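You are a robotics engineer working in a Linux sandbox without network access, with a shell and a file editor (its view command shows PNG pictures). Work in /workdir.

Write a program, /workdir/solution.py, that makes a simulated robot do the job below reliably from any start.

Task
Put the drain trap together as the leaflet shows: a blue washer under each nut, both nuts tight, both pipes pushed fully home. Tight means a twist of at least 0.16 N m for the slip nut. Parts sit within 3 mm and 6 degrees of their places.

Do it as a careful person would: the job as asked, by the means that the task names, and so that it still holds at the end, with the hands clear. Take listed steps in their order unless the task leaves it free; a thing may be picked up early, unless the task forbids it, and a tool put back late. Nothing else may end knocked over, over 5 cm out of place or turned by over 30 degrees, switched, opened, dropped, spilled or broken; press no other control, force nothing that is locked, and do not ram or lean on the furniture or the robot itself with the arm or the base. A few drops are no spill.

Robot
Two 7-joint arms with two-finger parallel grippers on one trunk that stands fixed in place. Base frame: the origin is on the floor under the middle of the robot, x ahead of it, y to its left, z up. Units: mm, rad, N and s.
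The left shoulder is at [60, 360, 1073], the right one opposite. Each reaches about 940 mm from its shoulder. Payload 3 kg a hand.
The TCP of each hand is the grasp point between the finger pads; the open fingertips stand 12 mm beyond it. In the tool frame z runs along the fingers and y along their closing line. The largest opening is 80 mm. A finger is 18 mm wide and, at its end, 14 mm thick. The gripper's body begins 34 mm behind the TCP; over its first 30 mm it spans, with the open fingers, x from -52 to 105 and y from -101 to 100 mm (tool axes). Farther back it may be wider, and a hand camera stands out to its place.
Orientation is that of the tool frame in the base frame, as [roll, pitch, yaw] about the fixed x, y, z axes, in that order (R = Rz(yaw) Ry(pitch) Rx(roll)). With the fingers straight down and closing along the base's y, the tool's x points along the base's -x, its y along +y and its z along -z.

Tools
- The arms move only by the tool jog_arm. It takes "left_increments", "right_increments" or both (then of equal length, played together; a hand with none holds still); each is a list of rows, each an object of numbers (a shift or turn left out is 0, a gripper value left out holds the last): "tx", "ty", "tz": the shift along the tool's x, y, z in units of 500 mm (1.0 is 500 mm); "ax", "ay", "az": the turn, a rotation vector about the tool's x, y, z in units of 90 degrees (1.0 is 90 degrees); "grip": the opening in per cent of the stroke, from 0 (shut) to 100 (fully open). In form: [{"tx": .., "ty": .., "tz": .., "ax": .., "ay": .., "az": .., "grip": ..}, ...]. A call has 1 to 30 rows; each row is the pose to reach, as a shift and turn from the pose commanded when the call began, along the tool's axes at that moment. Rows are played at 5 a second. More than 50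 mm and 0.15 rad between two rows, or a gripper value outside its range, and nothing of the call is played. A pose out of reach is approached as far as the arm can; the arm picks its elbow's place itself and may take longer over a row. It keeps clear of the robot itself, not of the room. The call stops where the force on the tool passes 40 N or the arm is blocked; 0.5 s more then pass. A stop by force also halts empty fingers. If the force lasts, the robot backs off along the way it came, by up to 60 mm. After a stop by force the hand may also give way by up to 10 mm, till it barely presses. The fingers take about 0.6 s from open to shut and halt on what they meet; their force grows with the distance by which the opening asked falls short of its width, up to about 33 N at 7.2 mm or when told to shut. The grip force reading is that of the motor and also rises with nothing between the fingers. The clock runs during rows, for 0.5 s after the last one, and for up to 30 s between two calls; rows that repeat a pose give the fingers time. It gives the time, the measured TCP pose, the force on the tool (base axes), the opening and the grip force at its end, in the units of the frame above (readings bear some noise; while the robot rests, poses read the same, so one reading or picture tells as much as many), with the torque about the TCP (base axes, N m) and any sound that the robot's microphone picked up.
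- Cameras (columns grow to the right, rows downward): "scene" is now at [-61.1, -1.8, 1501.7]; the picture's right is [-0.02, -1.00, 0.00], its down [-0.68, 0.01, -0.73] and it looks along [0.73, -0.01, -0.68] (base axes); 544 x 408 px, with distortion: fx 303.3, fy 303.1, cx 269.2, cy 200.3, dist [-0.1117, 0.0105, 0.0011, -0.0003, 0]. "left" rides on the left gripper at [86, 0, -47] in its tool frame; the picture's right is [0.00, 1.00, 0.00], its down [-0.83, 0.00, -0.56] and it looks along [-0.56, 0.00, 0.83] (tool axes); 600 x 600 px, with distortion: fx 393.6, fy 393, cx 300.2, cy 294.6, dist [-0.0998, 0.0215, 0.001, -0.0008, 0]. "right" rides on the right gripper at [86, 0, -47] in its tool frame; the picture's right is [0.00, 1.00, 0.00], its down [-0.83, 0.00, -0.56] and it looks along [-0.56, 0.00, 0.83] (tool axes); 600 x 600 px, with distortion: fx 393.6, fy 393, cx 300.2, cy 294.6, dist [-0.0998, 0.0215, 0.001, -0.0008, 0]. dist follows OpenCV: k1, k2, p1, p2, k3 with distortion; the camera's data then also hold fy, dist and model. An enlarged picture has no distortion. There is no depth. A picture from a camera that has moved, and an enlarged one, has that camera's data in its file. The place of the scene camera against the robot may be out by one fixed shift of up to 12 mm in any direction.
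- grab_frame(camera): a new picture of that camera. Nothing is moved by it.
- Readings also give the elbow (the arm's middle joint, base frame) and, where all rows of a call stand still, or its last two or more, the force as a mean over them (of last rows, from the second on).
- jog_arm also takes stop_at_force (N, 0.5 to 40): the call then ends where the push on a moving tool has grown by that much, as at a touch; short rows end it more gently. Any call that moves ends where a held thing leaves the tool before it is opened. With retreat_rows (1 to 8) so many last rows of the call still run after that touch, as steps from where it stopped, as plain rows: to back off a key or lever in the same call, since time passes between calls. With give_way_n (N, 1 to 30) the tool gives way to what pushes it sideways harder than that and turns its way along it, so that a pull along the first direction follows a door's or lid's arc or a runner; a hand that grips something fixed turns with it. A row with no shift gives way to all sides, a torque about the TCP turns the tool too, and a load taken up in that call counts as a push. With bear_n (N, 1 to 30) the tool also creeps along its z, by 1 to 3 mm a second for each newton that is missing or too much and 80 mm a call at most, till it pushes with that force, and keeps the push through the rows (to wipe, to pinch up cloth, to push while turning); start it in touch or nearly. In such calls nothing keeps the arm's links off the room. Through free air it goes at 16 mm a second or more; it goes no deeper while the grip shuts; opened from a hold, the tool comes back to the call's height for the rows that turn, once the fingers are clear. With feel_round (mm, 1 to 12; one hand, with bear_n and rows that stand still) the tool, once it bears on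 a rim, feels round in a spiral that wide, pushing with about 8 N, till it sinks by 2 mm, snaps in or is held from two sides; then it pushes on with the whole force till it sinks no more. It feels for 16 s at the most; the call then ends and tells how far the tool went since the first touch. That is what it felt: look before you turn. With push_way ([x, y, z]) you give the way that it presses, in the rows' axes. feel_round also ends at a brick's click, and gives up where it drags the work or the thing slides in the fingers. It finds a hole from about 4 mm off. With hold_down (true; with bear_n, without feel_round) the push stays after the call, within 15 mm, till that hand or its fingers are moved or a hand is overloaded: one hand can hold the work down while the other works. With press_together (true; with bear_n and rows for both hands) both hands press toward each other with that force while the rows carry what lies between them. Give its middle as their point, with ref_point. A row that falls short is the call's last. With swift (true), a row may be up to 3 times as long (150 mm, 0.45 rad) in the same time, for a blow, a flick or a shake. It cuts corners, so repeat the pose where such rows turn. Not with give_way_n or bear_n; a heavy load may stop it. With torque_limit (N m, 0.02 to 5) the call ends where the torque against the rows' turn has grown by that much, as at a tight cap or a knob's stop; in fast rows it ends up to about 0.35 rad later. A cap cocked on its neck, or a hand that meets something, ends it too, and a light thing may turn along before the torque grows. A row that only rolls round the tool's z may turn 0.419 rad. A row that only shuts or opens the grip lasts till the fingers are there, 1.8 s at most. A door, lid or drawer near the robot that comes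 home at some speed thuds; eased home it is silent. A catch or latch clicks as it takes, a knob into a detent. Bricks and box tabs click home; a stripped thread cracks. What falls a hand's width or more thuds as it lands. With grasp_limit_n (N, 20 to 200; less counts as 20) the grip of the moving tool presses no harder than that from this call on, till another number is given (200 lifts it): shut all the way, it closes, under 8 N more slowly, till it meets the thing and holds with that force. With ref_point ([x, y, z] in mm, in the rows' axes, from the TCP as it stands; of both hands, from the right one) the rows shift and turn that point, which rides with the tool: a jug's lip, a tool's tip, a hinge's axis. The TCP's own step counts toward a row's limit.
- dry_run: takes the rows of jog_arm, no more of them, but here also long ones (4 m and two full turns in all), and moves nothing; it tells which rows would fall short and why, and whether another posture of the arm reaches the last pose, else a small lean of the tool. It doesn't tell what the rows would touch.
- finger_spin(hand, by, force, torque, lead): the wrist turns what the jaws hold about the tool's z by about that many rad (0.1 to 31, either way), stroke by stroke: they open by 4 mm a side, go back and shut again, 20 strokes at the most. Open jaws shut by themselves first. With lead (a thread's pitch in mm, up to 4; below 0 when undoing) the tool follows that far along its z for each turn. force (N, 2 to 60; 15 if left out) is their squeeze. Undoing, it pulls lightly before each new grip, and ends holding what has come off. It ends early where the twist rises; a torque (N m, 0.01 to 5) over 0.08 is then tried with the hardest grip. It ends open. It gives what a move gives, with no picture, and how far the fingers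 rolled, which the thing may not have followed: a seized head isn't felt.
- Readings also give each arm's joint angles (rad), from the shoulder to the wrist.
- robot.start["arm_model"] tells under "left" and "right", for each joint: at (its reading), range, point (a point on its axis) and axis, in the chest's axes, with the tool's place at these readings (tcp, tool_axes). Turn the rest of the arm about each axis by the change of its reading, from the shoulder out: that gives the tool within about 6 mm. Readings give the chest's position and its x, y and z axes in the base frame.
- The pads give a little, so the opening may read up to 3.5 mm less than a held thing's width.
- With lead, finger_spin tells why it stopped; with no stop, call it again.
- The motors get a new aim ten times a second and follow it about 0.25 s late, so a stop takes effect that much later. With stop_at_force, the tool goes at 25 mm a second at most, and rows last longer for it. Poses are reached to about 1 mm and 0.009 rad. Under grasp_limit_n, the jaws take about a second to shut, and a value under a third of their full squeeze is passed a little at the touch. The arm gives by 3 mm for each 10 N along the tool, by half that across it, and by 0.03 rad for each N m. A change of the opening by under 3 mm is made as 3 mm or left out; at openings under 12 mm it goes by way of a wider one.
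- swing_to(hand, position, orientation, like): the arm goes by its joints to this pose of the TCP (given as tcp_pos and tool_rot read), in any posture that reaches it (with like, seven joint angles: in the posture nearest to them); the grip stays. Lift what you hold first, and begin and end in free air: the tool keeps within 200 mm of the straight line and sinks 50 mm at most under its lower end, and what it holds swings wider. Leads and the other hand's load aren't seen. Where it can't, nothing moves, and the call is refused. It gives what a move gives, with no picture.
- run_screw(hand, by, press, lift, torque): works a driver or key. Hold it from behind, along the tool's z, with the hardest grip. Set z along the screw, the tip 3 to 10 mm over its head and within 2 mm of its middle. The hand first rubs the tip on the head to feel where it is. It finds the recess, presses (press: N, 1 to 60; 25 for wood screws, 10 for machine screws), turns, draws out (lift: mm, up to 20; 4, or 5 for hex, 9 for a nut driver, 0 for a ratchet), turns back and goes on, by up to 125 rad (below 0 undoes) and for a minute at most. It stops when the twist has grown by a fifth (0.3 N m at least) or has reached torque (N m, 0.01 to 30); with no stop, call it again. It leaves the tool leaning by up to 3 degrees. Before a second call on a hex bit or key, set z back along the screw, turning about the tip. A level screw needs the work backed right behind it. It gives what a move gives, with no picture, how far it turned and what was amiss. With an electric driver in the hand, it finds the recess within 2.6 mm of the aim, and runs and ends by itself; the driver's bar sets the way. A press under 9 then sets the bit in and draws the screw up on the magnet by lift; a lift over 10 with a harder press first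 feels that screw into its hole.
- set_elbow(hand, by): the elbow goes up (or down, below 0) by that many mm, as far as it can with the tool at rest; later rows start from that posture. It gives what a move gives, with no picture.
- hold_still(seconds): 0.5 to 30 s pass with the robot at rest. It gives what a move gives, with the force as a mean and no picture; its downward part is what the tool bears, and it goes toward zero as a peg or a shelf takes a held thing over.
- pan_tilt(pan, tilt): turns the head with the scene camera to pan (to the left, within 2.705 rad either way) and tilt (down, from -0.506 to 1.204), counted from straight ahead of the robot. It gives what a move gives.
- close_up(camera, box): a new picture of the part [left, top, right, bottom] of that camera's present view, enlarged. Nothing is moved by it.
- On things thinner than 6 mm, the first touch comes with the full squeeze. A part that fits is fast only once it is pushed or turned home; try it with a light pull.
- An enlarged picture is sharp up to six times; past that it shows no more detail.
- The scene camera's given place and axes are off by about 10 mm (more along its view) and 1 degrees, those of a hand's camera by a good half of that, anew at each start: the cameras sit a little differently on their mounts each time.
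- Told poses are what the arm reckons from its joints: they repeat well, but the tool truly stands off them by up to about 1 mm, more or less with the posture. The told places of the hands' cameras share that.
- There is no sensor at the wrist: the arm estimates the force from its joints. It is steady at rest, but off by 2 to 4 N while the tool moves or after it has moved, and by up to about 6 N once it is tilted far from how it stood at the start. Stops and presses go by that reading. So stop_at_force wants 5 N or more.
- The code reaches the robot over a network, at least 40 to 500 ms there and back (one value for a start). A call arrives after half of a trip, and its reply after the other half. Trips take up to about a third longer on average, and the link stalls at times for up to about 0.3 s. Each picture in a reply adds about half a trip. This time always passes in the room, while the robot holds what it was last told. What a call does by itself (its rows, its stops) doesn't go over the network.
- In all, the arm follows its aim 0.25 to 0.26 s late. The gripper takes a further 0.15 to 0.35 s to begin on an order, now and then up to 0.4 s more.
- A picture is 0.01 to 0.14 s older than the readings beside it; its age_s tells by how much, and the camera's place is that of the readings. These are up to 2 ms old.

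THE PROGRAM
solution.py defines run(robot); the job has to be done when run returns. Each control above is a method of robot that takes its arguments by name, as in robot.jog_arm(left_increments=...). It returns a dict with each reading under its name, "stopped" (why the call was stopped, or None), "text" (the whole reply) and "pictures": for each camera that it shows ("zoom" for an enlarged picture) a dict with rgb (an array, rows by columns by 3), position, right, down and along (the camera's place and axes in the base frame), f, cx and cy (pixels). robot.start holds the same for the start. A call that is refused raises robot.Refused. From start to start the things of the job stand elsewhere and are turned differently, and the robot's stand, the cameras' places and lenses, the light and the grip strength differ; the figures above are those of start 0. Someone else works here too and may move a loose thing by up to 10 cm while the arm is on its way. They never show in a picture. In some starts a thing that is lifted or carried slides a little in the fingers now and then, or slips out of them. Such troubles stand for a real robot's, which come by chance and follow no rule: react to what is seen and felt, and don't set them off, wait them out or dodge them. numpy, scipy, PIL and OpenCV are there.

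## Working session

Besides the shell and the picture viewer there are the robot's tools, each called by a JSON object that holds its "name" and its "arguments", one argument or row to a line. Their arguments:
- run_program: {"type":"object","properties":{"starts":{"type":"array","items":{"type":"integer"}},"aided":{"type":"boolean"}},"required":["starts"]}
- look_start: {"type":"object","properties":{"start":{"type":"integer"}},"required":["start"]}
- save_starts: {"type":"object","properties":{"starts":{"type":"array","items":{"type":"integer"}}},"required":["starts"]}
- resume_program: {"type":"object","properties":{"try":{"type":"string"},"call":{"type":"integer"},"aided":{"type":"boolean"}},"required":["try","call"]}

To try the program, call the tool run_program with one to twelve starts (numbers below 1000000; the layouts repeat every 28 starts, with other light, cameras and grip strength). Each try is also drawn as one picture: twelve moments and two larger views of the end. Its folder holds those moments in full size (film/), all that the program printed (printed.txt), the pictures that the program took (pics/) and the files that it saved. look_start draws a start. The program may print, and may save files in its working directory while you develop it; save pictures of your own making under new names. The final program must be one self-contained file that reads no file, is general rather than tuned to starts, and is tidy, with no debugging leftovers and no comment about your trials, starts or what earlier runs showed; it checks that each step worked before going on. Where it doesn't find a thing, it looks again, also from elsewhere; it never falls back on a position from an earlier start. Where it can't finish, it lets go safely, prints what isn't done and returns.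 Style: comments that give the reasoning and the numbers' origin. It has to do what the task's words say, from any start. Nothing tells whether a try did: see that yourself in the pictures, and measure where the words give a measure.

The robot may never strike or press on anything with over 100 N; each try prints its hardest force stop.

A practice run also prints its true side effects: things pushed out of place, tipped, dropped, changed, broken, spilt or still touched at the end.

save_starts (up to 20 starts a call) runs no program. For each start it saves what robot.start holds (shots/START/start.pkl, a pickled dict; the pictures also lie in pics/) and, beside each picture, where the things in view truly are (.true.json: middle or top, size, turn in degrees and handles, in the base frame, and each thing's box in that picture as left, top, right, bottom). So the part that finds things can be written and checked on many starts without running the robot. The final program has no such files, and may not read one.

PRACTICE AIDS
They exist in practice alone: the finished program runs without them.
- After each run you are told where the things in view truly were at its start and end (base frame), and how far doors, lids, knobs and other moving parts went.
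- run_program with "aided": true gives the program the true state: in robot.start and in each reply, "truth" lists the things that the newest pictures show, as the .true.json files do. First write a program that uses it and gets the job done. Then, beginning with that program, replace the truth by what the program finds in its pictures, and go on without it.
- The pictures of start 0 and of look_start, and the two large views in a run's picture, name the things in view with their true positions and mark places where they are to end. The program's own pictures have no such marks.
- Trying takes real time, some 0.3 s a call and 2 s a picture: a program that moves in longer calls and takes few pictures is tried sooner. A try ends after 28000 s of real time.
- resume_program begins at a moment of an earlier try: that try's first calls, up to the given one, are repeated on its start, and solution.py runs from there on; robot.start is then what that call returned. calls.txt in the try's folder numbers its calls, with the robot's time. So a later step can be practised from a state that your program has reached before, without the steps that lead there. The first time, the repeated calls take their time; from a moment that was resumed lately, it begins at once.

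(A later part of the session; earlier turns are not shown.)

```bash
cd /workdir/dev; cat p5_plan.py
```

```text
# ---------------------------------------------------------------------------
# The scene as it is believed to be, and planning in it
# ---------------------------------------------------------------------------


class Part:
    """A part of some kind, and its pose in the base frame."""

    def __init__(self, kind, frame):
        self.kind, self.frame = kind, frame

    @property
    def middle(self):
        return carry(self.frame, self.kind.middle)

    @property
    def fallen(self):
        return angle(self.frame[:3, 2], Z) > 40

    def distance(self, points):
        return self.kind.distance(carry(inverse(self.frame), points))

    def solid(self, points):
        return self.kind.solid(carry(inverse(self.frame), points))


def outline(parts, others):
    """The edge model of some parts as one body, in the first one's frame, less what others hide."""
    def model(eye):
        eye, rows = carry(parts[0].frame, eye), []
        for part in parts:
            edges = placed(part.kind.edges(carry(inverse(part.frame), eye)), part.frame)
            for other in others:
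                if other is not part and np.linalg.norm(other.middle - part.middle) < 160:
                    edges = unhidden(edges, eye, other.solid)
            rows.append(edges)
        return placed(np.concatenate(rows), inverse(parts[0].frame))
    return model


# Points on the hand's surface in the tool frame, from the robot's data and from pictures of it.
PAD = np.array([p for p in grid(span(8.8, 0.8), [0], np.arange(-5, 12.1, 0.5)) if abs(p[0]) + p[2] < 18.7])
PAD_MIDDLE = 3.4
FINGER = np.r_[grid([-6.6, 6.6], [0, 14.3], [12]), grid([-8.8, 0, 8.8], [0, 14.3], [-5, 9.5]),
               grid([-11, 0, 11], [26.3], [-21, -30])]
HAND = np.r_[grid([-22, 0, 22], span(100, 20), [-34]), grid([-31, 31], span(100, 20), [-60, -80, -100]),
             grid([75, 105], [-13, 13], [-34, -65]), grid([52], [-13, 13], [-62]),  # the camera and its strut
             grid([-37, -52], [-15, 15], [-35, -72]),
             np.concatenate([r * spokes(16) + z * Z for r, z in ((45, -105), (60, -130), (60, -160))])]
LENS = np.array([[86.0, 0, -47]])
WRIST_RADIUS = 65.0


def finger_points(opening):
    one = FINGER + Y * opening / 2
    return np.r_[one, one * [1, -1, 1]]


def from_hand(points, width):
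    """Distance to a hand whose fingers open and shut on a part of that width, in its tool frame."""
    p = np.concatenate([points[..., :1], abs(points[..., 1:2]), points[..., 2:]], -1)
    return np.minimum.reduce([box_distance(p, (-11, width / 2, -34), (11, width / 2 + 35, 12)),
                              box_distance(p, (-31, -100, -105), (31, 100, -34)),
                              box_distance(p, (-52, -15, -72), (105, 15, -34)),
                              cylinder_distance(p, WRIST_RADIUS, -270, -105)])


class Scene:
    """The board and what is on it. Its fixtures were measured in pictures, in the bench frame."""

    def __init__(self, bench):
        self.bench, self.loose = bench, []
        # Each mouth, with what has been fitted to it so far, and all the places where its rim was seen.
        self.stacks = {which: [Part(MOUTH, bench @ mouth_frame(which))] for which in MOUTH_HEIGHTS}
        self.sightings = {which: [stack[0].frame[:3, 3]] for which, stack in self.stacks.items()}

    def sighted(self, which):
        """Refine the bench frame by a new measure of a mouth.

        The bend has some play in its cradle, but keeps its height, of which one picture is unsure by 2 mm.
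        """
        rim = self.stacks[which][0].frame[:3, 3]
        self.sightings[which].append(rim)
        self.bench = bench_under(*(np.median(rims, 0) for rims in self.sightings.values()))
        levels = [seen[2] - MOUTH_HEIGHTS[mouth] for mouth, rims in self.sightings.items() for seen in rims]
        self.bench[2, 3] = np.mean(levels[1:])  # the first look, which took in both mouths, counts once
        for part in self.stacks[which]:
            part.frame = shifted(part.frame, Z * (self.bench[2, 3] + MOUTH_HEIGHTS[which] - rim[2]))

    @property
    def fitted(self):
        return self.stacks["low"] + self.stacks["high"]

    @property
    def parts(self):
        return self.loose + self.fitted

    def base(self, kind, which):
        """What a part is fitted to. The tailpiece has some play, so for the red washer it counts alone."""
        stack = self.stacks[which]
        return [part for part in stack if part.kind is TAILPIECE] if kind is RED_WASHER else stack

    def seat(self, kind, which):
        """Where a part belongs in the finished trap."""
        if kind is RED_WASHER:
            frames = [part.frame for part in self.base(kind, which)] + [self.seat(TAILPIECE, which)]
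            return frames[0] @ pose((TAILPIECE.height - SPIGOT) * Z)
        depth = {BLUE_WASHER: RECESS, NUT: NUT_SEATS}.get(kind, SOCKET)
        axes = self.bench[:3, :3] @ about(Z, -90)  # the outlet points away from the high mouth
        return pose(self.stacks[which][0].frame[:3, 3] - depth * Z, axes)

    def under(self, part):
        """What a part lies on at a mouth. It is taken from there as it was put there, with the fingers at the rim."""
        return [other for other in self.fitted if other.distance(part.middle) < 12]

    def level(self, part):
        """One picture gives a tilt to a degree or two; a part with under five lies flat, unless it hangs on a rim."""
        axis = part.frame[:3, 2]
        if part.kind.symmetric and abs(axis[2]) > 0.996 and not self.under(part):
            part.frame = turned(part.frame, bringing(axis, np.sign(axis[2]) * Z), part.middle)

    def free_place(self, body=10 * Z):
        """The place in the middle of the board's near half, where both hands reach, with most room for a body."""
        places = carry(self.bench, grid([-150, -125], span(50, 10), [0]))
        return pose(places[self.distance(places[:, None] + body).min(1).argmax()])

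    def over_floor(self, points):
        """Distance to what things lie on: table, board and the two pairs of rails."""
        p = carry(inverse(self.bench), points)
        p[..., 1] = abs(p[..., 1])
        return np.minimum.reduce([p[..., 2] + BOARD_THICKNESS, box_distance(p, (-200, -260, -50), (100, 260, 0)),
                                  box_distance(p, (-157, 96, 0), (-93, 124, RAIL_HEIGHT))])

    def from_trap(self, points, spared=()):
        """Distance to the cradle, the two pegs beside it, the bend and what is fitted to it."""
        p = carry(inverse(self.bench), points)
        found = [box_distance(p, (-34, -82, 0), (34, 82, 64)), box_distance(p, (-25, -82, 0), (25, 82, CRADLE_HEIGHT))]
        found += [cylinder_distance(p - (20, aside, 0), 16, 0, PEG_HEIGHT) for aside in (200, -160)]
        found += [cylinder_distance(p - mouth_frame(which)[:3, 3], MOUTH.radius, -100, -16) for which in self.stacks]
        return np.minimum.reduce(found + [part.distance(points) for part in self.fitted if part not in spared])

    def distance(self, points, spared=()):
        """Distance to all but the floor. The leaflet stands 130 mm or more behind the bend, leaning back."""
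        leaflet = (carry(inverse(self.bench), points) - 130 * X) @ [-0.94, 0, 0.34]
        return np.minimum.reduce([leaflet, self.from_trap(points, spared)]
                                 + [part.distance(points) for part in self.loose if part not in spared])

    def room(self, arm, tools, opening, spared=()):
        """For each pose, how many mm the hand has to spare beyond the doubt in the models.

        The fingers may touch the spared parts, and come right down to the floor.
        """
        def free(points):
            return np.minimum(self.over_floor(points), self.distance(points))

        fingers, wrists = carry_each(tools, finger_points(opening)), np.array([arm.wrist(tool) for tool in tools])
        floor = self.over_floor(fingers).min(1)
        return np.minimum.reduce([np.where(floor > 0, np.inf, floor), self.distance(fingers, spared).min(1) - 1.5,
                                  free(carry_each(tools, HAND)).min(1) - 3, free(wrists) - WRIST_RADIUS])

    def way(self, arm, end, opening, load=None):
        """The lowest clear way to a pose: up, across and down. load: points of a held part (tool frame)."""
        below = finger_points(opening) if load is None else np.r_[finger_points(opening), load]

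        def room(tools):
            tools = [arm.drawn_in(tool) for tool in tools]
            points = carry_each(tools, below)
            return min(self.room(arm, tools, opening).min(), self.distance(points).min(), self.over_floor(points).min())

        def in_the_open(tool):
            """The nearest pose on the same level that has nothing above it; the outlet overhangs."""
            for shift in [0 * X] + [far * way for far in (25, 50, 80, 120) for way in spokes(12)]:
                out = shifted(tool, shift)
                in_reach = arm.reaches(out, 0) or not shift.any()
                if in_reach and room(arm.route([out, shifted(out, 180 * Z)], tool, step=20)) > 2:
                    return out
            return tool

        first, last = in_the_open(arm.aim), in_the_open(end)
        for level in min(first[2, 3], last[2, 3]) + np.arange(0, 400, 20):
            a, b = (shifted(tool, Z * max(level - tool[2, 3], 0)) for tool in (first, last))
            if room([a] + arm.line(a, b, 12, 5)) > 15:
                tools = arm.route([first, a, b], step=35) + arm.route([last, end], b, step=18)  # arrive slowly
                return [arm.drawn_in(tool) for tool in tools[:-1]] + [end]
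        raise Trouble(f"the {arm.hand} hand has no clear way")


PLAY = 8.0    # how much wider than a part the fingers open to let go of it
HOVER = 50.0  # from this far over a grasp, the hand's camera has the part in the middle of its picture


def over(tool, height=HOVER):
    """The pose from which the fingers come down round a part without brushing it."""
    closing = tool[:3, 1]
    return shifted(tool, height * (Z - (Z @ closing) * closing))


def ring_hold(lean, lowest, band):
    """The tool in a ring's frame: the pads end at the height lowest, and meet the band with their middle."""
    axes = attitude(0, lean)
    pad = PAD @ axes.T
    rise = lowest - pad[:, 2].min()
    meeting = (pad[:, 2] + rise >= band[0]) & (pad[:, 2] + rise <= band[1])
    return pose([-pad[meeting, 0].mean(), 0, rise], axes)


def pipe_hold(point, axes):
    return pose(point - PAD_MIDDLE * axes[:, 2], axes)


def holds(kind):
    """The ways to hold a part, as (the tool in the part's frame, a cost).

    The mouths lie at the limit of an upright hand's reach. Leaning about the
    closing line gains reach and leaves the grip as it is.
    """
    leans = range(-40, 41, 5)
    if kind is BLUE_WASHER:  # it has to stand out under the fingertips to enter its recess
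        return [(ring_hold(lean, 1.5, (2, 6)), (lean / 12) ** 2) for lean in leans]
    if kind is RED_WASHER:
        return [(ring_hold(lean, 6, (SPIGOT, 13)), (lean / 15) ** 2) for lean in leans]
    if kind is NUT:  # held high, the hand passes over the other mouth
        return [(ring_hold(lean, lowest, (0, 18)), (lean / 15) ** 2 + lowest / 6)
                for lean in leans for lowest in (4, 7, 10)]
    if kind is TAILPIECE:  # just under the flange; the steep leans are for one that lies
        return [(pipe_hold(85 * Z, attitude(0, lean)), (lean / 25 - 0.6) ** 2) for lean in range(-80, 81, 10)]
    # With the camera low beyond the outlet, it sees the elbow's lower end and the mouth.
    return [(pipe_hold(np.array([60, 0, ELBOW.level]), about(X, tilt) @ attitude(180, lean)),
             abs(lean - 25) / 10 + abs(tilt) / 15) for lean in (15, 25, 35) for tilt in range(-40, 41, 10)]


def spun(frame):
    return [frame @ pose(axes=about(Z, spin)) for spin in range(0, 360, 10)]


def stances(kind, frame):
    """The poses that count as the same for a part."""
    return spun(frame) if kind.symmetric else [frame]


@functools.cache
def any_holds(kind):
    """Ways to hold a part from all sides, for one that has fallen over."""
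    if kind in PIPES.values():
        stations = ([pose(z * Z) for z in (15, 35, 55, 85)] if kind is TAILPIECE else
                    [pose(z * Z) for z in (15, 35, 55)]
                    + [pose(ELBOW.outlet - back * X, about(Y, 90)) for back in (15, 35, 55)])
        found = [frame @ pipe_hold(0 * Z, attitude(0, side * lean)) for station in stations for frame in spun(station)
                 for lean in (50, 70, 90, 110, 130) for side in (1, -1)]
    else:
        found = [frame @ ring_hold(lean, 1, (0, kind.height - SPIGOT * (kind is RED_WASHER and side[2, 2] < 0)))
                 for side in (pose(), kind.swap) for frame in spun(side) for lean in range(-90, 91, 10)]
    body = np.r_[HAND, finger_points(kind.width + 2 * PLAY)]
    clear = kind.distance(carry_each(found, body)).min(1) > 2
    in_sight = kind.distance(carry_each(found, LENS))[:, 0] > 40  # any nearer, it fills the picture
    return np.array(found)[clear & in_sight]


def apart(kind, hold, others, room=6):
    """For each of the other holds, whether a second hand can take it while the first one has its hold."""
    body = np.r_[HAND, finger_points(kind.width), finger_points(kind.width + 2 * PLAY)]
    others = inverse(hold) @ np.reshape(others, (-1, 4, 4))
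    facing = others[:, 2, 2] < 0.1  # so that each hand backs away from the other
    facing[facing] = np.minimum(*(from_hand(carry_each(frames, body), kind.width).min(1)
                                  for frames in (others[facing], np.linalg.inv(others[facing])))) > room
    return facing


def costs(scene, arm, tools, opening, spared, rise=HOVER):
    """How awkward it is to come down to each of these poses; infinite where it can't be done.

    A cost of 1 is a mild drawback: only 7 mm of room, or 15 mm of reach to spare, or a wrist twisted by 80 degrees.
    """
    result = np.full(len(tools), np.inf)
    near = [i for i, tool in enumerate(tools)
            if tool[2, 2] < -0.1 and arm.reaches(tool) and arm.reaches(over(tool, rise))]
    if near:
        steps = [over(tools[i], height) for i in near for height in (0, 6, 14, 25, 50, 75, 100, 125, 150)]
        for i, rooms in zip(near, scene.room(arm, steps, opening, spared).reshape(len(near), -1)):
            room, roofed = rooms[:5].min(), rooms.min() < 2  # under a roof the hand has to come in from the side
            if room > 0:
                slack = min(arm.slack(tools[i]), arm.slack(over(tools[i], rise)))
                twist = arm.yaw(tools[i]) - arm.bearing(tools[i][:3, 3])
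                drawbacks = max(12 - room, 0) / 5, max(30 - slack, 0) / 15, twist / 80
                result[i] = np.square(drawbacks).sum() + 2 * roofed
    return result


def goals(scene, arm, kind, which, hold, rise=40):
    """The spins with which a part so held can be set on its seat, best first, each after its cost."""
    spins, seat = stances(kind, pose()), scene.seat(kind, which)
    spared = scene.stacks[which] + [part for part in scene.loose if part.kind is kind]  # it may lie there already
    each = costs(scene, arm, [seat @ spin @ hold for spin in spins], kind.width + PLAY, spared, ENTRY[kind] + rise)
    return [(each[i], spins[i]) for i in np.argsort(each) if each[i] < np.inf]


def approaches(scene, arm, part, tools):
    """Those of some tool poses in which a part can be grasped, as (cost, the tool, opening)."""
    for opening, extra in ((part.kind.width + 2 * PLAY, 0), (part.kind.width + PLAY, 1)):
        each = costs(scene, arm, tools, opening, [part] + scene.under(part))
        each += (5 * np.array(tools)[:, 2, 1]) ** 2 * part.kind.symmetric  # a finger that is lower meets the table
        yield from ((each[i] + extra, tools[i], opening) for i in np.flatnonzero(each < np.inf))


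Grasp = collections.namedtuple("Grasp", "cost part arm tool opening goal")


def grasps(scene, arms, parts, which):
    """Grasps that suit both where a part lies and where it goes, best first."""
    kind, found = parts[0].kind, []
    for hold, cost in sorted(holds(kind), key=lambda entry: entry[1]):
        if found and cost > found[0].cost + 1:
            break
        for arm in arms:
            for there, spin in goals(scene, arm, kind, which, hold)[:1]:
                goal = scene.seat(kind, which) @ spin @ hold
                for part in parts:
                    tools = [frame @ hold for frame in stances(kind, part.frame)]
                    found += [Grasp(cost + there + here, part, arm, tool, opening, goal)
                              for here, tool, opening in approaches(scene, arm, part, tools)]
        found.sort(key=first_item)
    return found


def onward_holds(scene, arm, other, kind, which, more):
    """An arm's holds, best first, from which a part can be fitted after so many more hand-overs."""
    if not more:
        found = [(cost + there, hold) for hold, cost in holds(kind)
                 for there, _ in goals(scene, arm, kind, which, hold)[:1]]
        return np.reshape([spin @ hold for _, hold in sorted(found, key=first_item)[:12]
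                           for spin in stances(kind, pose())], (-1, 4, 4))
    merit = np.zeros(len(any_holds(kind)))
    for rank, hold in enumerate(onward_holds(scene, other, arm, kind, which, more - 1)[:36]):
        merit += apart(kind, hold, any_holds(kind)) / (rank + 1)
    return any_holds(kind)[np.argsort(-merit)[:np.count_nonzero(merit)]]


def any_grasps(scene, arms, parts, which):
    """Grasps that merely get a part off the table, best first: upright, and with few hand-overs to follow."""
    kind, found = parts[0].kind, []
    for arm, other in (arms, arms[::-1]):
        best = [Grasp(cost + (angle(tool[:3, 2], -Z) / 25) ** 2 + (10 * tool[2, 1]) ** 2,
                      part, arm, tool, opening, None)
                for part in parts for cost, tool, opening in approaches(scene, arm, part, part.frame @ any_holds(kind))]
        onward = [onward_holds(scene, other, arm, kind, which, more) for more in (0, 1) if best]
        for grasp in sorted(best, key=first_item)[:40]:
            once, twice = (apart(kind, inverse(grasp.part.frame) @ grasp.tool, holds).any() for holds in onward)
            found.append(grasp._replace(cost=grasp.cost + (0 if once else 4 if twice else 10)))
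    return sorted(found, key=first_item)


def meetings(scene, giver, held, taker, hold):
    """Poses of a part, over the middle of the board's near half, in which both hands can hold it; best first."""
    place, found = carry(scene.bench, [-165, 0, 300]), []
    facing = bringing(unit(held[:3, 2] - hold[:3, 2]), taker.side * Y)  # each hand stays on its own side
    for degrees in range(0, 360, 20):
        axes = about(Y, degrees) @ facing
        frame = pose(place - axes @ (held[:3, 3] + hold[:3, 3]) / 2, axes)
        tools = {giver: frame @ held, taker: frame @ hold}
        if all(tool[2, 2] < 0.2 and arm.reaches(tool) and scene.room(arm, [tool], STROKE)[0] > 15
               for arm, tool in tools.items()):
            found.append((sum((arm.roll(tool) / 90) ** 2 + tool[2, 2] for arm, tool in tools.items()), frame))
    return [frame for _, frame in sorted(found, key=first_item)]


def strokes(scene, arms, which):
    """Ways to turn a nut, best first: (cost, arm, hold, spin at a stroke's start, degrees in a stroke)."""
    found = []
    for arm in arms:
        for hold, cost in holds(NUT):
            tools = [frame @ hold for frame in stances(NUT, scene.seat(NUT, which))]
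            each = costs(scene, arm, tools, NUT.width + PLAY, scene.stacks[which], NUT_SEATS)
            for steps in (4, 6, 9, 12):
                worst = np.max([np.roll(each, i) for i in range(steps + 1)], 0)
                if worst.min() < np.inf:
                    found.append((cost + worst.min() + 30 / steps, arm, hold, 10 * worst.argmin(), 10 * steps))
    return sorted(found, key=first_item)


def rake_pose(scene, arm, pipe, hold, ring, shift):
    """The best pose of the tool in which a held pipe can draw a ring along by the shift, or None.

    The pipe stands aslant, so that the lowest part of its rim dips into the
    ring's hole until it spans the hole, or nearly its own width. It has 4 mm
    of play there, by which it can keep off a wall that the ring lies against.
    """
    chord = np.sqrt(PIPE_END ** 2 - min(ring.kind.bore, PIPE_END - 1.5) ** 2)  # from the pipe's axis
    hole, along, found = ring.middle + Z * ring.kind.height / 2, np.linspace(0, 1, 8)[:, None] * shift, []
    for heading, slant, lead in grid(range(0, 360, 20), (20, 30, 40, 50), (0, 4)):
        axes = about(Z, heading) @ about(Y, slant)
        frames = np.array(spun(pose(hole + lead * unit(shift) - chord * axes[:, 0], axes)))
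        frames = frames[scene.distance(carry_each(frames, pipe.skin), [ring]).min(1) > 2]
        each = costs(scene, arm, frames @ hold, pipe.width, [], 25)
        for i in np.flatnonzero(each < np.inf):
            tools = [shifted(frames[i] @ hold, step) for step in along]
            skin = carry(frames[i], pipe.skin) + along[:, None]
            room = min(scene.room(arm, tools, pipe.width).min(), scene.distance(skin, [ring]).min())
            if room > 2 and scene.over_floor(skin).min() > 2 and arm.reaches(tools[-1]):
                found.append((each[i] + abs(slant - 30) / 20 + lead / 2 + 20 / room, tools[0]))
    return min(found, key=first_item)[1] if found else None
```

```bash
cd /workdir/dev; sed -n 1,340p p6_job.py
```

```text
# ---------------------------------------------------------------------------
# The job
# ---------------------------------------------------------------------------

# The leaflet's steps. Of a pair the low mouth goes first, while the hand still clears the high one.
# The elbow turns freely in its mouth, so its direction is checked when all else is done.
STEPS = [("fit", BLUE_WASHER, "low"), ("fit", BLUE_WASHER, "high"),
         ("fit", NUT, "low"), ("tighten", NUT, "low"), ("fit", NUT, "high"), ("tighten", NUT, "high"),
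         ("fit", TAILPIECE, "high"), ("fit", ELBOW, "low"), ("fit", RED_WASHER, "high"), ("align", ELBOW, "low")]
ATTEMPTS = 10
AMPLE = 10.0  # mm of room round the hand; a fitted pipe may lean by half of that
SQUEEZE = 14.0  # mm by which the fingers are told to close past a part: their full force
TOUCH = 7.0  # N: just over the force reading's error in motion
PUSH = 11.0  # N: with the stop's delay about 15, and a pipe begins to slide in the fingers at 25
TWIST = 0.4  # N m: the 0.16 that is asked for, and room for the reading's error of 0.2


class Load:
    """A part in a hand. hold is the tool's pose in the part's frame, home where the part can be put down."""

    def __init__(self, part, arm, home):
        self.part, self.kind, self.arm, self.home = part, part.kind, arm, home
        self.found(part.frame, 0)

    def found(self, frame, share):
        self.part.frame, self.hold, self.share = frame, inverse(frame) @ self.arm.tool, share

    def follow(self):
        self.part.frame = self.arm.tool @ inverse(self.hold)

    @property
    def skin(self):
        return carry(inverse(self.hold), self.kind.skin)

    @property
    def held(self):
        return abs(self.arm.opening - (self.kind.width - 1.5)) < 3  # the pads give by about 1.5 mm

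    @property
    def dangles(self):
        """Whether it has slid until the fingertips alone keep it, past its widest place."""
        return not self.held and 3 - SQUEEZE < self.arm.opening - self.kind.width < 0


class Job:
    def __init__(self, robot):
        readings = dict(robot.start)
        self.robot, self.arms = robot, [Arm(robot, readings, hand) for hand in HANDS]
        self.scene, self.load, self.todo = None, None, list(STEPS)
        self.failures = collections.Counter()
        self.balked = []  # the grasps in which the fingers met something on their way down

    # Getting about

    def other(self, arm):
        return self.arms[arm is self.arms[0]]

    def park(self, arm):
        """At this distance the upper arm stands upright; any nearer, the arm's elbow swings out toward the room."""
        aside = pose(arm.shoulder + [520, 45 * arm.side, 40], DOWN)
        if gap(arm.aim, aside)[0] > 20:
            arm.move(*self.scene.way(arm, aside, STROKE), opening=STROKE)

    def make_room(self, arm, tool):
        """The other arm steps aside, unless it is two hands' widths away."""
        other = self.other(arm)
        if min(arm.side * (end[1, 3] - other.aim[1, 3]) for end in (arm.aim, tool)) < 390 or self.load:
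            self.park(other)

    def can_reach(self, arm, *tools):
        for tool in tools:
            self.make_room(arm, tool)
        return arm.can_follow(*tools)

    def travel(self, arm, tool, opening=None):
        self.make_room(arm, tool)
        skin = self.load.skin if self.load else None
        arm.move(*self.scene.way(arm, tool, max(opening or 0, arm.opening), skin), opening=opening)

    def rise(self, arm, height=HOVER):
        arm.move(arm.drawn_in(over(arm.aim, height)), step=13)

    # Looking

    def first_look(self):
        """Calibrate the cameras and find the bend, from well above anything on a table."""
        shots = {arm: [(self.robot.start["pictures"][arm.hand], arm.tool, arm.opening)] for arm in self.arms}
        for ahead, aside, yaw in ((620, 230, 15), (700, 330, 50), (620, 170, -10), (740, 400, 80)):
            views = []
            for arm in sorted(self.arms, key=lambda arm: arm.side * arm.aim[1, 3]):
                arm.move(pose([ahead, aside * arm.side, 1140], attitude(-yaw * arm.side)), opening=STROKE)
            for arm in self.arms:
                shots[arm].append((arm.picture(), arm.tool, arm.opening))
                arm.calibrate([picture for picture, _, _ in shots[arm]])
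                views += [arm.view(*shot) for shot in shots[arm][1:]]
            bench = find_bench(views) if len(views) > 2 else None
            if bench is not None:
                self.scene = Scene(bench)
                return views
        raise Trouble("the trap bend was not found")

    def survey(self, views=()):
        """Find the parts that are still loose, looking from more and more places until all are found."""
        views, wanted = list(views), [kind for action, kind, _ in self.todo if action == "fit"]
        # Hand poses in the bench frame. The first two, mirrored for the other hand, see all round the bend.
        places = [(-170, 200, 380, 15), (-30, 290, 340, 70), (-150, 60, 330, 0), (0, 150, 330, 90),
                  (-150, 330, 380, -20), (-250, 200, 380, 0)]
        for ahead, aside, above, yaw in places[bool(views):] if wanted else []:
            for arm in sorted(self.arms, key=lambda arm: -arm.aim[0, 3]):
                place = carry(self.scene.bench, [ahead, aside * arm.side, above])
                self.travel(arm, arm.drawn_in(pose(place, attitude(-yaw * arm.side))), STROKE)
                views.append(arm.look())
            if len(views) > 2:
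                self.scene.loose = [Part(*found) for found in find_parts(views, self.scene, wanted)]
                if len(self.scene.loose) == len(wanted):
                    break

    def measure(self, views, parts, doubt, tilt):
        """Refit some parts as one body that may be out by doubt (mm) and tilt (degrees).

        Returns the share of its outline that is seen, or 0 if it isn't there.
        """
        kind, before = parts[0].kind, parts[0].frame
        model = outline(parts, self.scene.parts + ([self.load.part] if self.load else []))
        frame = search(views[-1], model, [before], grid(span(doubt, 1), span(doubt, 1), span(2, 2)), 3.0)
        loose = 3 * [min(doubt, 2)] + [tilt, tilt, 0 if kind.symmetric else tilt]
        frame, share = fit(views, model, frame, loose, pivot=kind.middle)
        if share < CONFIRMED:
            return 0
        for part in parts:
            part.frame = frame @ inverse(before) @ part.frame
        return share

    def look_at_mouth(self, view, which):
        """Measure a mouth together with what is fitted to it. False if it doesn't look as it should."""
        seen = self.measure([view], self.scene.stacks[which], 5, 0) > 0
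        if seen:
            self.scene.sighted(which)
        return seen

    def check_ends(self, view, part, share):
        """From afar, a part that has fallen over can be taken the wrong way round."""
        frame, part.frame = part.frame, part.frame @ part.kind.swap
        if self.measure([view], [part], 6, 4) > share + 0.02:
            raise Askew(f"the {part.kind.name} lies the other way round")
        part.frame = frame

    def look_at_load(self):
        """Measure the hold anew."""
        load, view = self.load, self.load.arm.look()
        if not load.held:
            raise Trouble(f"the {load.kind.name} is not in the fingers")
        load.follow()
        frame, share = find_in_hand(view, load.arm.tool, load.part, self.scene)
        if share < 0.7 * CONFIRMED:
            raise Trouble(f"the {load.kind.name} is not seen in the fingers")
        load.found(frame, share)
        return view

    def held_the_right_way(self):
        """Look at a new load. Only from as near as this does the chamfer surely tell the elbow's ends apart."""
        load, view = self.load, self.look_at_load()
        if load.kind is ELBOW:
            frame, share = find_in_hand(view, load.arm.tool, Part(ELBOW, load.part.frame @ ELBOW.swap), self.scene)
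            if share > load.share + 0.1:  # the nearer end's rim makes a quarter of the outline
                load.found(frame, share)
                return False
        return True

    def look_at_elbow(self, arm, elbow):
        """Let go in its mouth, the elbow tips toward its outlet by up to 4 degrees, and it turns freely."""
        view, seat, rim = arm.look(), self.scene.seat(ELBOW, "low"), SOCKET * Z
        frames = [seat @ turned(pose(), about(Z, self.swing(elbow) + more) @ about(Y, tip), rim)
                  for more in span(30, 1) for tip in (1, 3.5)]
        elbow.frame = search(view, outline([elbow], self.scene.parts), frames, grid(*3 * [span(1.5, 1.5)]), 3.0)
        return self.measure([view], [elbow], 1, 3)

    def swing(self, elbow):
        """By how many degrees the outlet points aside."""
        outlet = (inverse(self.scene.seat(ELBOW, "low")) @ elbow.frame)[:3, 0]
        return np.degrees(np.arctan2(outlet[1], outlet[0]))

    def seated(self, part, which):
        """Whether a part sits as it should when let go: a nut on top of its thread, the others home."""
        off, pipe = inverse(self.scene.seat(part.kind, which)) @ part.frame, part.kind in PIPES.values()
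        aside = np.hypot(*carry(off, SOCKET * Z * pipe)[:2])
        above = off[2, 3] - (NUT_SEATS - NUT_RESTS) * (part.kind is NUT)
        # The pipes lean by up to 4 degrees in their mouths. A washer that hangs on its rim leans by nearly 4.
        return angle(off[:3, 2], Z) < (7 if pipe else 2.5) and aside < 4 and -12 < above < 2.5

    # Handling

    def choose_grasp(self, parts, which):
        """The best grasp that the arm can follow; if possible one that needs no hand-over and hasn't failed."""
        def failures(grasp):
            """How often the fingers were balked within their own width of the same places."""
            return sum(gap(tool, grasp.tool)[0] < 12 and abs(tool[:3, 1] @ grasp.tool[:3, 1]) > 0.9
                       for tool in self.balked)

        kind = parts[0].kind
        for part in parts:
            self.scene.level(part)
        for plan in (grasps, any_grasps):
            for grasp in sorted(plan(self.scene, self.arms, parts, which), key=failures)[:40]:
                onward = [] if grasp.goal is None else [shifted(grasp.goal, (ENTRY[kind] + 20) * Z), grasp.goal]
                if self.can_reach(grasp.arm, over(grasp.tool), grasp.tool, over(grasp.tool), *onward):
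                    return grasp
        raise Trouble(f"no grasp reaches the {kind.name}")

    def take(self, parts, which):
        """Get one of some like parts into a hand, with a firm hold that suits the mouth."""
        kind, grasp = parts[0].kind, self.choose_grasp(parts, which)
        self.pick(grasp.part, which, grasp.arm, grasp.tool, grasp.opening)
        hold = self.load.hold
        if not self.held_the_right_way() or grasp.goal is None:
            if not any(self.hand_over(which) for _ in range(ATTEMPTS)):
                raise Trouble(f"the {kind.name} could not be brought into a fitting hold")
        elif (hold - self.load.hold)[:3, 3] @ hold[:3, 2] > 0.4 * kind.height:
            self.put_back()
            raise Askew(f"the {kind.name} has slid to the fingertips")

    def pick(self, part, which, arm, tool, opening):
        """Come down on a part, measuring it twice on the way since someone may move it, and lift it."""
        kind, hold = part.kind, inverse(part.frame) @ tool
        self.travel(arm, over(tool), opening)
        for height in (20, None):
            view = arm.look()
            share = self.measure([view], [part], 10 if height else 6, 4)
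            if height and part.fallen:
                self.check_ends(view, part, share)
            if not share:
                raise Trouble(f"the {kind.name} is no longer where it was seen")
            self.scene.level(part)
            if height:
                arm.move(over(part.frame @ hold, height), step=10)
        if kind not in PIPES.values() and self.seated(part, which):
            raise Askew(f"from near by, the {kind.name} sits right after all")
        tool = part.frame @ hold
        for _ in range(16):  # on the trap, the fingers have to shut above what the part lies on
            if self.scene.from_trap(carry(tool, finger_points(kind.width - 2))).min() < 1:
                tool = shifted(tool, Z / 4)
        if arm.feel(tool, TOUCH, 5) and gap(arm.tool, tool)[0] > np.clip(kind.height / 3, 3, 6):
            self.balked.append(tool)
            raise Trouble(f"the fingers met something beside the {kind.name}")
        arm.grip(kind.width - SQUEEZE)
        load = Load(part, arm, self.scene.free_place() if part.fallen else part.frame)
        if not load.held:
            raise Trouble(f"the fingers did not close on the {kind.name}")
        self.load, self.balked = load, []
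        self.scene.loose.remove(part)
        if not self.lift():
            raise Askew(f"the {kind.name} is on its thread already")

    def lift(self):
        """Raise the load. A nut that has caught a thread brings the bend along; it is then set down again."""
        load, arm, scene, start = self.load, self.load.arm, self.scene, self.load.arm.aim
        load.follow()
        threads = [which for which, stack in scene.stacks.items() if stack[0] in scene.under(load.part)
                   and load.kind is NUT and angle(load.part.frame[:3, 2], Z) < 15]
        arm.move(arm.drawn_in(shifted(start, HOVER * Z)), step=13)  # straight up, off a peg or a mouth
        load.follow()
        if not threads or self.look_at_mouth(arm.look(), threads[0]):
            return True
        arm.feel(start, PUSH)
        self.release()
        load.part.frame = shifted(scene.seat(NUT, threads[0]), Z * (NUT_SEATS - NUT_RESTS))
        return False

    def hand_over(self, which):
        """Pass the load to the other hand. True if that one can then fit it."""
        load, kind, giver = self.load, self.load.kind, self.load.arm
        taker, opening, behind = self.other(giver), kind.width + 2 * PLAY, pose(-130 * Z)
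        self.park(taker)
        choices = (onward_holds(self.scene, taker, giver, kind, which, more) for more in range(4))
        plans = ((frame, hold, more) for more, choice in enumerate(choices)
                 for hold in choice[apart(kind, load.hold, choice)][:24]
                 for frame in meetings(self.scene, giver, load.hold, taker, hold)[:6])
        for frame, hold, more in plans:
            if giver.can_follow(frame @ load.hold):
                if gap(giver.aim, frame @ load.hold)[0] > 100:  # it may still stand in the taker's way
                    self.travel(giver, frame @ load.hold)
                if taker.can_follow(frame @ hold @ behind, frame @ hold):
                    break
        else:
            raise Trouble(f"the other hand can't take the {kind.name} over")
        self.travel(giver, frame @ load.hold)
        try:
            taker.move(*self.scene.way(taker, frame @ hold @ behind, STROKE), opening=opening)
            self.look_at_load()
            if not apart(kind, load.hold, hold, 2)[0]:
                raise Trouble(f"the {kind.name} has slid too far to be handed over")
            taker.move(load.part.frame @ hold @ pose(-40 * Z), step=18)
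            if taker.feel(load.part.frame @ hold, PUSH, 5):
                raise Trouble(f"the second hand met something beside the {kind.name}")
            taker.grip(kind.width - SQUEEZE)
            taken = Load(load.part, taker, self.scene.free_place())
            if not taken.held:
                raise Trouble(f"the second hand did not close on the {kind.name}")
            self.load = taken
        finally:
            spare = self.other(self.load.arm)
            spare.grip(opening)
            spare.move(spare.aim @ behind, step=18)
        return self.held_the_right_way() and not more

    def release(self):
        load, self.load = self.load, None
        load.follow()
        self.scene.loose.append(load.part)
        opening = load.kind.width + PLAY  # and wider as far as there is room, or a flange may catch
        while (opening + PLAY <= min(load.kind.width + 4 * PLAY, STROKE)
               and self.scene.room(load.arm, [over(load.arm.aim, 3)], opening + PLAY, [load.part])[0] > 0):
            opening += PLAY
        load.arm.grip(opening)
        self.rise(load.arm)

    def put_back(self):
        """Set the load down at its home or, if the hold doesn't allow that, as flat as it can on a free place."""
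        load, arm, scene = self.load, self.load.arm, self.scene
        tools = [frame @ load.hold for frame in stances(load.kind, load.home)]
        each = costs(scene, arm, tools, load.kind.width + PLAY, scene.fitted)
        tools = [tools[each.argmin()]] if each.min() < np.inf else []
        body = np.r_[load.skin, finger_points(STROKE), HAND + 5 * Z]
        leaning = [pose(axes=attitude(0, lean)) for lean in (0, 15, -20, -40)]
        for tool in sorted(leaning, key=lambda tool: np.ptp(carry(tool, load.skin)[:, 2])):
            tool = shifted(tool, -carry(tool, body)[:, 2].min() * Z)
            tools.append(scene.free_place(carry(tool, body)) @ tool)
        tool = next((tool for tool in tools if self.can_reach(arm, over(tool), tool)), tools[0])
        self.travel(arm, over(tool))
        arm.feel(shifted(tool, -2 * Z), TOUCH)
        self.release()

    def let_go(self):
        """Whatever went wrong, end with both hands empty and off the work."""
        if self.load and (self.load.dangles or (self.load.held and self.lift())):
            self.put_back()
        self.load = None
        for arm in self.arms:
            if arm.aim[2, 3] < self.scene.bench[2, 3] + 300:
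                arm.grip(min(arm.opening + 10, STROKE))
```

```bash
cd /workdir/dev; sed -n 341,660p p6_job.py
```

```text
                self.rise(arm)

    def lower(self, which):
        """Bring the load over its mouth, line the two up in the same pictures, and lower it until it stops."""
        load, kind, arm, scene = self.load, self.load.kind, self.load.arm, self.scene

        def tool(height):
            return shifted(scene.seat(kind, which), height * Z) @ spin @ load.hold

        def height(points):
            return (carry(arm.tool, points)[..., 2] - scene.seat(kind, which)[2, 3]).min()

        def look():
            view = self.look_at_load()
            if not arm.reaches(tool(0), -3) or scene.room(arm, [tool(ENTRY[kind])], kind.width, scene.fitted)[0] < -3:
                raise Trouble(f"the {kind.name} has slid too far in the fingers")
            return view

        for _, spin in goals(scene, arm, kind, which, load.hold, 4):
            if self.can_reach(arm, arm.drawn_in(tool(ENTRY[kind] + 40)), tool(0)):
                break
        else:
            raise Trouble(f"the {kind.name} can't be fitted the way it is held")
        self.travel(arm, arm.drawn_in(tool(ENTRY[kind] + 40)))
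        doubts = 0
        for then in (20, 4):
            view, base = look(), scene.base(kind, which)
            if view.shows(view.project(carry(base[-1].frame, base[-1].kind.skin[-12:]))).mean() > 0.5:
                seen = self.measure([view], base, 5, 2) if kind is RED_WASHER else self.look_at_mouth(view, which)
                doubts += not seen
            if doubts == 2 and base[-1].kind is not NUT:  # a nut that is screwed on can't have gone
                if base[-1].kind is BLUE_WASHER:
                    self.unfit(which)
                raise Trouble(f"the {which} mouth does not look as it should")
            arm.move(arm.drawn_in(tool(ENTRY[kind] + then)), step=10)
        start = ENTRY[kind] + 2
        for nudge in [0 * X] + list(1.2 * spokes(5)[[0, 2, 4, 1, 3]]):
            look()
            arm.move(shifted(tool(start), nudge), step=5)
            arm.feel(shifted(tool(-18), nudge), PUSH if kind in PIPES.values() else TOUCH, 2)
            left = height(inverse(load.hold)[:3, 3])
            if kind in (BLUE_WASHER, RED_WASHER):  # the fingertips stop on the rim, and it drops the rest of the way
                left = min(left, height(finger_points(arm.opening)) - ENTRY[kind])
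            if left < 2.4 + (NUT_SEATS - NUT_RESTS) * (kind is NUT):
                return
            # A nut is barely lifted, in case it has caught its thread after all.
            start = min(start, left + 2) if kind is NUT else ENTRY[kind] + 5
            arm.move(shifted(arm.aim, Z * (start - height(inverse(load.hold)[:3, 3]))), step=8)
        raise Trouble(f"the {kind.name} does not go down at the {which} mouth")

    def slide_home(self, washer, which):
        """A washer that hangs on the rim offers little to grip, but a push at its high side slides it in."""
        scene, kind = self.scene, washer.kind
        downhill = unit(washer.frame[:3, 2] * [1, 1, 0])

        def tool(hold, past=None):
            """Round the washer, or so many mm past its seat, with the fingertips 3 mm over the rim."""
            seat = scene.seat(kind, which)
            past = downhill @ (washer.middle - seat[:3, 3]) if past is None else past
            return shifted(seat @ hold, past * downhill + 4.5 * Z)

        ways = [(cost + costs(scene, arm, [tool(spin @ hold)], kind.width + 2 * PLAY, [washer])[0], arm, spin @ hold)
                for arm in self.arms for hold, cost in holds(kind) for spin in spun(pose())
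                if abs(tool(spin @ hold)[:3, 1] @ downhill) > 0.99]
        for cost, arm, hold in sorted(ways, key=first_item):
            if cost < np.inf and self.can_reach(arm, over(tool(hold)), tool(hold)):
                break
        else:
            return
        self.travel(arm, over(tool(hold)), kind.width + PLAY)
        for height in (25, 12):
            view = arm.look()
            if not self.measure([view], [washer], 4, 4):
                raise Trouble(f"the {kind.name} is no longer where it was seen")
            self.look_at_mouth(view, which)
            arm.move(over(tool(hold), height), step=10)
        arm.feel(tool(hold), TOUCH)
        arm.feel(tool(hold, PLAY / 2 + 0.5), TOUCH, 1)  # it has half a millimetre of play in its recess
        arm.move(tool(hold, 0), step=2)
        self.rise(arm)
        view = arm.look()
        for frame in (scene.seat(kind, which), washer.frame):
            washer.frame = frame
            if self.measure([view], [washer], 3, 6) > 0.8:  # the two poses share much of their outline
                return
        raise Trouble(f"the {kind.name} did not slide home at the {which} mouth")

    # Rings behind the bend or against its cradle, where no hand can get at them

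    def when_due(self, ring):
        """The scene around a ring when its turn comes: the red washer's comes when both pipes are in."""
        scene = copy.copy(self.scene)
        scene.loose = [part for part in scene.loose if part is not ring]
        if ring.kind is RED_WASHER:
            scene.loose, scene.stacks = [], {which: scene.stacks[which] + [Part(kind, scene.seat(kind, which))]
                                             for which, kind in PIPES.items()}
        elif self.load:  # a borrowed pipe goes back to its place
            scene.loose.append(Part(self.load.kind, self.load.home))
        return scene

    def reachable(self, ring, which, spare, shift=0):
        """Whether a hand will get at a ring, so shifted, with some mm to spare."""
        self.scene.level(ring)
        scene, there = self.when_due(ring), Part(ring.kind, shifted(ring.frame, shift))
        plan, under = any_grasps if ring.fallen else grasps, scene.under(there)
        return any(scene.room(grasp.arm, [grasp.tool, over(grasp.tool)], grasp.opening, under).min() > spare
                   for grasp in plan(scene, self.arms, [there], which))

    def plan_rake(self, ring, which):
        """The shortest clear pull after which the ring can be grasped, and the tool's pose for it."""
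        load, skin = self.load, carry(ring.frame, ring.kind.skin)
        shifts = grid([0, -25, -60], load.arm.side * np.arange(0, 250, 30), [0]) @ self.scene.bench[:3, :3].T
        for shift in sorted(shifts, key=np.linalg.norm)[1:]:
            pull = shift + 15 * unit(shift)  # the ring trails the pipe
            if (self.scene.distance(skin + np.linspace(0.1, 1, 15)[:, None, None] * pull, [ring]).min() > 3
                    and self.reachable(ring, which, AMPLE, shift)):
                tool = rake_pose(self.scene, load.arm, load.kind, load.hold, ring, pull)
                if tool is not None and load.arm.can_follow(over(tool, 25), tool, shifted(tool, pull)):
                    return tool, pull
        return None, None

    def rake(self, ring, which):
        """Draw a ring into reach with the pipe that is in the hand."""
        load, arm = self.load, self.load.arm
        for _ in range(3):
            tool, shift = (None, None) if self.reachable(ring, which, AMPLE - 2) else self.plan_rake(ring, which)
            if tool is None:
                return
            pipe = shifted(tool @ inverse(load.hold), -ring.middle)
            self.travel(arm, shifted(tool, 25 * Z))
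            self.measure([self.look_at_load()], [ring], 6, 0)
            tool = shifted(pipe, ring.middle) @ load.hold
            arm.move(shifted(tool, 10 * Z), step=8)
            arm.feel(shifted(tool, -Z), TOUCH, 2)
            start = arm.aim
            arm.feel(shifted(start, shift), PUSH, 5)
            along = np.linspace(0, 1.1, 80)[:, None] * (arm.aim - start)[:3, 3]
            arm.move(shifted(arm.aim, 30 * Z), step=10)
            view = self.look_at_load()
            shifts = (along[:, None] + span(9, 1.5)[:, None] * np.cross(Z, unit(shift))).reshape(-1, 3)
            before, ring.frame = ring.frame, search(view, ring.kind.edges, [ring.frame], shifts, 3.0)
            if not self.measure([view], [ring], 3, 0):
                ring.frame = before

    # The steps

    def fit(self, kind, which):
        """Bring a part of this kind to its seat. One that already lies at that mouth is dealt with first."""
        scene = self.scene
        parts = [part for part in scene.loose if part.kind is kind]
        if not parts:
            raise Trouble(f"no {kind.name} was found")
        parts = [part for part in parts if scene.base(kind, which)[-1].distance(part.middle) < 25] or parts
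        if kind is BLUE_WASHER and scene.stacks[which][0] in scene.under(parts[0]):
            for _ in range(3):
                if not self.seated(parts[0], which) and angle(parts[0].frame[:3, 2], Z) < 25:
                    self.slide_home(parts[0], which)
        part = next((part for part in parts if self.seated(part, which)), None)
        if part is None:
            spare = AMPLE / 2 * (len(self.balked) > 2)  # it is tighter there than it looks
            if kind not in PIPES.values() and not any(self.reachable(part, which, spare) for part in parts):
                self.fetch(parts[0], which)
            self.take(parts, which)
            for ring in list(scene.loose):
                if kind in PIPES.values() and ring.kind is RED_WASHER:
                    self.rake(ring, "high")
            part = self.insert(which)
        if kind in (BLUE_WASHER, NUT):
            part.frame = shifted(scene.seat(kind, which), Z * (NUT_SEATS - NUT_RESTS) * (kind is NUT))
        scene.loose.remove(part)
        scene.stacks[which].append(part)

    def unfit(self, which):
        """Count the last part at a mouth as loose again."""
        self.scene.loose.append(self.scene.stacks[which].pop())
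        self.todo.insert(0, ("fit", self.scene.loose[-1].kind, which))

    def insert(self, which):
        """Set the load on its mouth, let go, and see that it sits."""
        part, kind, arm = self.load.part, self.load.kind, self.load.arm
        self.lower(which)
        self.release()
        if not (self.look_at_elbow(arm, part) if kind is ELBOW else self.measure([arm.look()], [part], 3, 4)):
            raise Trouble(f"the {kind.name} did not stay at the {which} mouth")
        if not self.seated(part, which):
            raise Askew(f"the {kind.name} does not sit right at the {which} mouth")
        return part

    def fetch(self, ring, which):
        """Borrow a pipe to rake a ring out: the tailpiece, unless the ring lies behind the low mouth."""
        scene = self.scene
        ahead, aside, _ = carry(inverse(scene.bench), ring.middle)
        side = "low" if ahead > -45 and aside < MOUTH_SPACING / 4 else "high"
        fitted = scene.stacks[side][-1].kind is PIPES[side]
        if fitted:  # it has to come out again for that
            self.unfit(side)
        pipes = [part for part in scene.loose if part.kind is PIPES[side]]
        if pipes:
            self.take(pipes, side)
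            self.rake(ring, which)
            if fitted:
                self.insert(side)
                raise Askew(f"the {ring.kind.name} had to be fetched with the {PIPES[side].name}")
            self.put_back()

    def tighten(self, kind, which):
        """Screw the nut down stroke by stroke, until two fresh grips in a row stall at the twist."""
        scene, nut, travel = self.scene, self.scene.stacks[which][-1], NUT_SEATS - NUT_RESTS

        def tool(spin, height):
            return scene.seat(kind, which) @ pose(height * Z, about(Z, first - spin)) @ hold

        def arc(start, end, pace):
            return [tool(*at) for at in np.linspace(start, end, int(abs(end[0] - start[0]) / pace) + 2)[1:]]

        for _, arm, hold, first, most in strokes(scene, self.arms, which)[:25]:
            if self.can_reach(arm, over(tool(0, travel)), *arc((0, travel), (most, 0), 20)):
                break
        else:
            raise Trouble(f"no hand can turn the nut at the {which} mouth")
        height = (nut.frame - scene.seat(kind, which))[2, 3]
        self.travel(arm, over(tool(0, height)), kind.width + PLAY)
        for then in (20, 12):
            if not self.look_at_mouth(arm.look(), which):
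                self.unfit(which)
                raise Trouble(f"the nut is not seen on the {which} mouth")
            arm.move(over(tool(0, height), then), step=10)
        arm.feel(tool(0, height), TOUCH, 5)
        fall, spin, stalls = travel / (360 * NUT_TURNS), 0, 0
        left = height / fall
        while stalls < 2 and left > -540:
            # The twist rises within the thread's last 15 degrees; from there on it goes slowly, not to overshoot.
            sweep, pace = (min(most, left - 20), 7.5) if left > 35 else (min(most, 50), 2)
            back = arc((spin, height), (0, height - 0.5), 20)  # that half millimetre presses it onto the thread
            arm.play(arm.rows([arm.aim] + back, kind.width + PLAY) + arm.rows(back[-1:]) + arm.rows(back[-1:], 0),
                     swift=True)
            if abs(arm.opening - kind.width) > 4:
                raise Trouble(f"the fingers did not close on the nut at the {which} mouth")
            turn = arc((0, height - 0.5), (sweep, max(left - sweep, 0) * fall - 0.5), pace)
            stopped = arm.play(arm.rows(turn), torque_limit=TWIST)
            spin = gap(arm.tool, back[-1])[1]
            stalls = stalls + 1 if stopped and spin < 15 else 0  # the bend's play and the pads' give make up 8
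            left -= spin
            height = max(left, 0) * fall
            nut.frame = shifted(scene.seat(kind, which), height * Z)
        arm.grip(kind.width + PLAY)
        self.rise(arm)
        self.measure([arm.look()], [nut], 2, 3)
        height = (nut.frame - scene.seat(kind, which))[2, 3]
        nut.frame = shifted(scene.seat(kind, which), Z * np.clip(height, 0, travel) * (height > 2.5))
        if stalls < 2 or height > 2.5:
            raise Trouble(f"the nut at the {which} mouth is not down and tight")

    def align(self, kind, which):
        """See that the outlet points straight away from the bend, and turn the elbow if it doesn't."""
        scene, elbow = self.scene, self.scene.stacks[which][-1]
        opening = kind.width + 3 * PLAY
        ways = [(cost + costs(scene, arm, [elbow.frame @ hold], opening, [elbow])[0], arm, hold)
                for arm in self.arms for hold, cost in holds(kind)]
        cost, arm, hold = min(ways, key=first_item)
        if cost == np.inf:
            raise Trouble("no hand can turn the elbow")
        self.travel(arm, over(elbow.frame @ hold), opening)
        for _ in range(4):
            if not self.look_at_elbow(arm, elbow):
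                raise Trouble("the elbow is not seen in its mouth")
            swing = self.swing(elbow)
            if abs(swing) < 1.2:  # the outlet's end is then within 2 mm of its place
                return
            arm.move(over(elbow.frame @ hold, 30), step=10)
            arm.feel(elbow.frame @ hold, TOUCH, 5)
            arm.grip(kind.width - 4)
            elbow.frame = turned(elbow.frame, about(Z, -swing), scene.seat(kind, which)[:3, 3])
            arm.move(elbow.frame @ hold, step=3)
            arm.grip(opening)
            self.rise(arm)
        raise Trouble("the elbow does not stay in line")

    def attempt(self):
        """Do the next step. After a trouble the hands let go and all loose parts are looked for anew."""
        lost = False
        while self.failures[self.todo[0]] < ATTEMPTS:
            action, kind, which = step = self.todo[0]
            try:
                if lost:
                    self.let_go()
                    self.survey()
                getattr(self, action)(kind, which)
                return self.todo.remove(step)
            except Exception as trouble:  # also a call that is refused, or a fit that breaks down
                print(trouble)
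                self.failures[step] += 1
                lost = not isinstance(trouble, Askew)
        raise Trouble(f"{ATTEMPTS} attempts failed")

    def run(self):
        try:
            self.survey(self.first_look())
            while self.todo:
                self.attempt()
        except Exception as trouble:
            print(f"Giving up: {trouble}")
        try:
            if self.scene:
                self.let_go()
                for arm in self.arms:
                    self.park(arm)
        except (Trouble, self.robot.Refused) as trouble:
            print(f"The hands may not be clear: {trouble}")
        for action, kind, which in self.todo:
            print(f"Not done: {action} the {kind.name} at the {which} mouth")
        if not self.todo:
            print("The trap is together.")


def run(robot):
    Job(robot).run()
```

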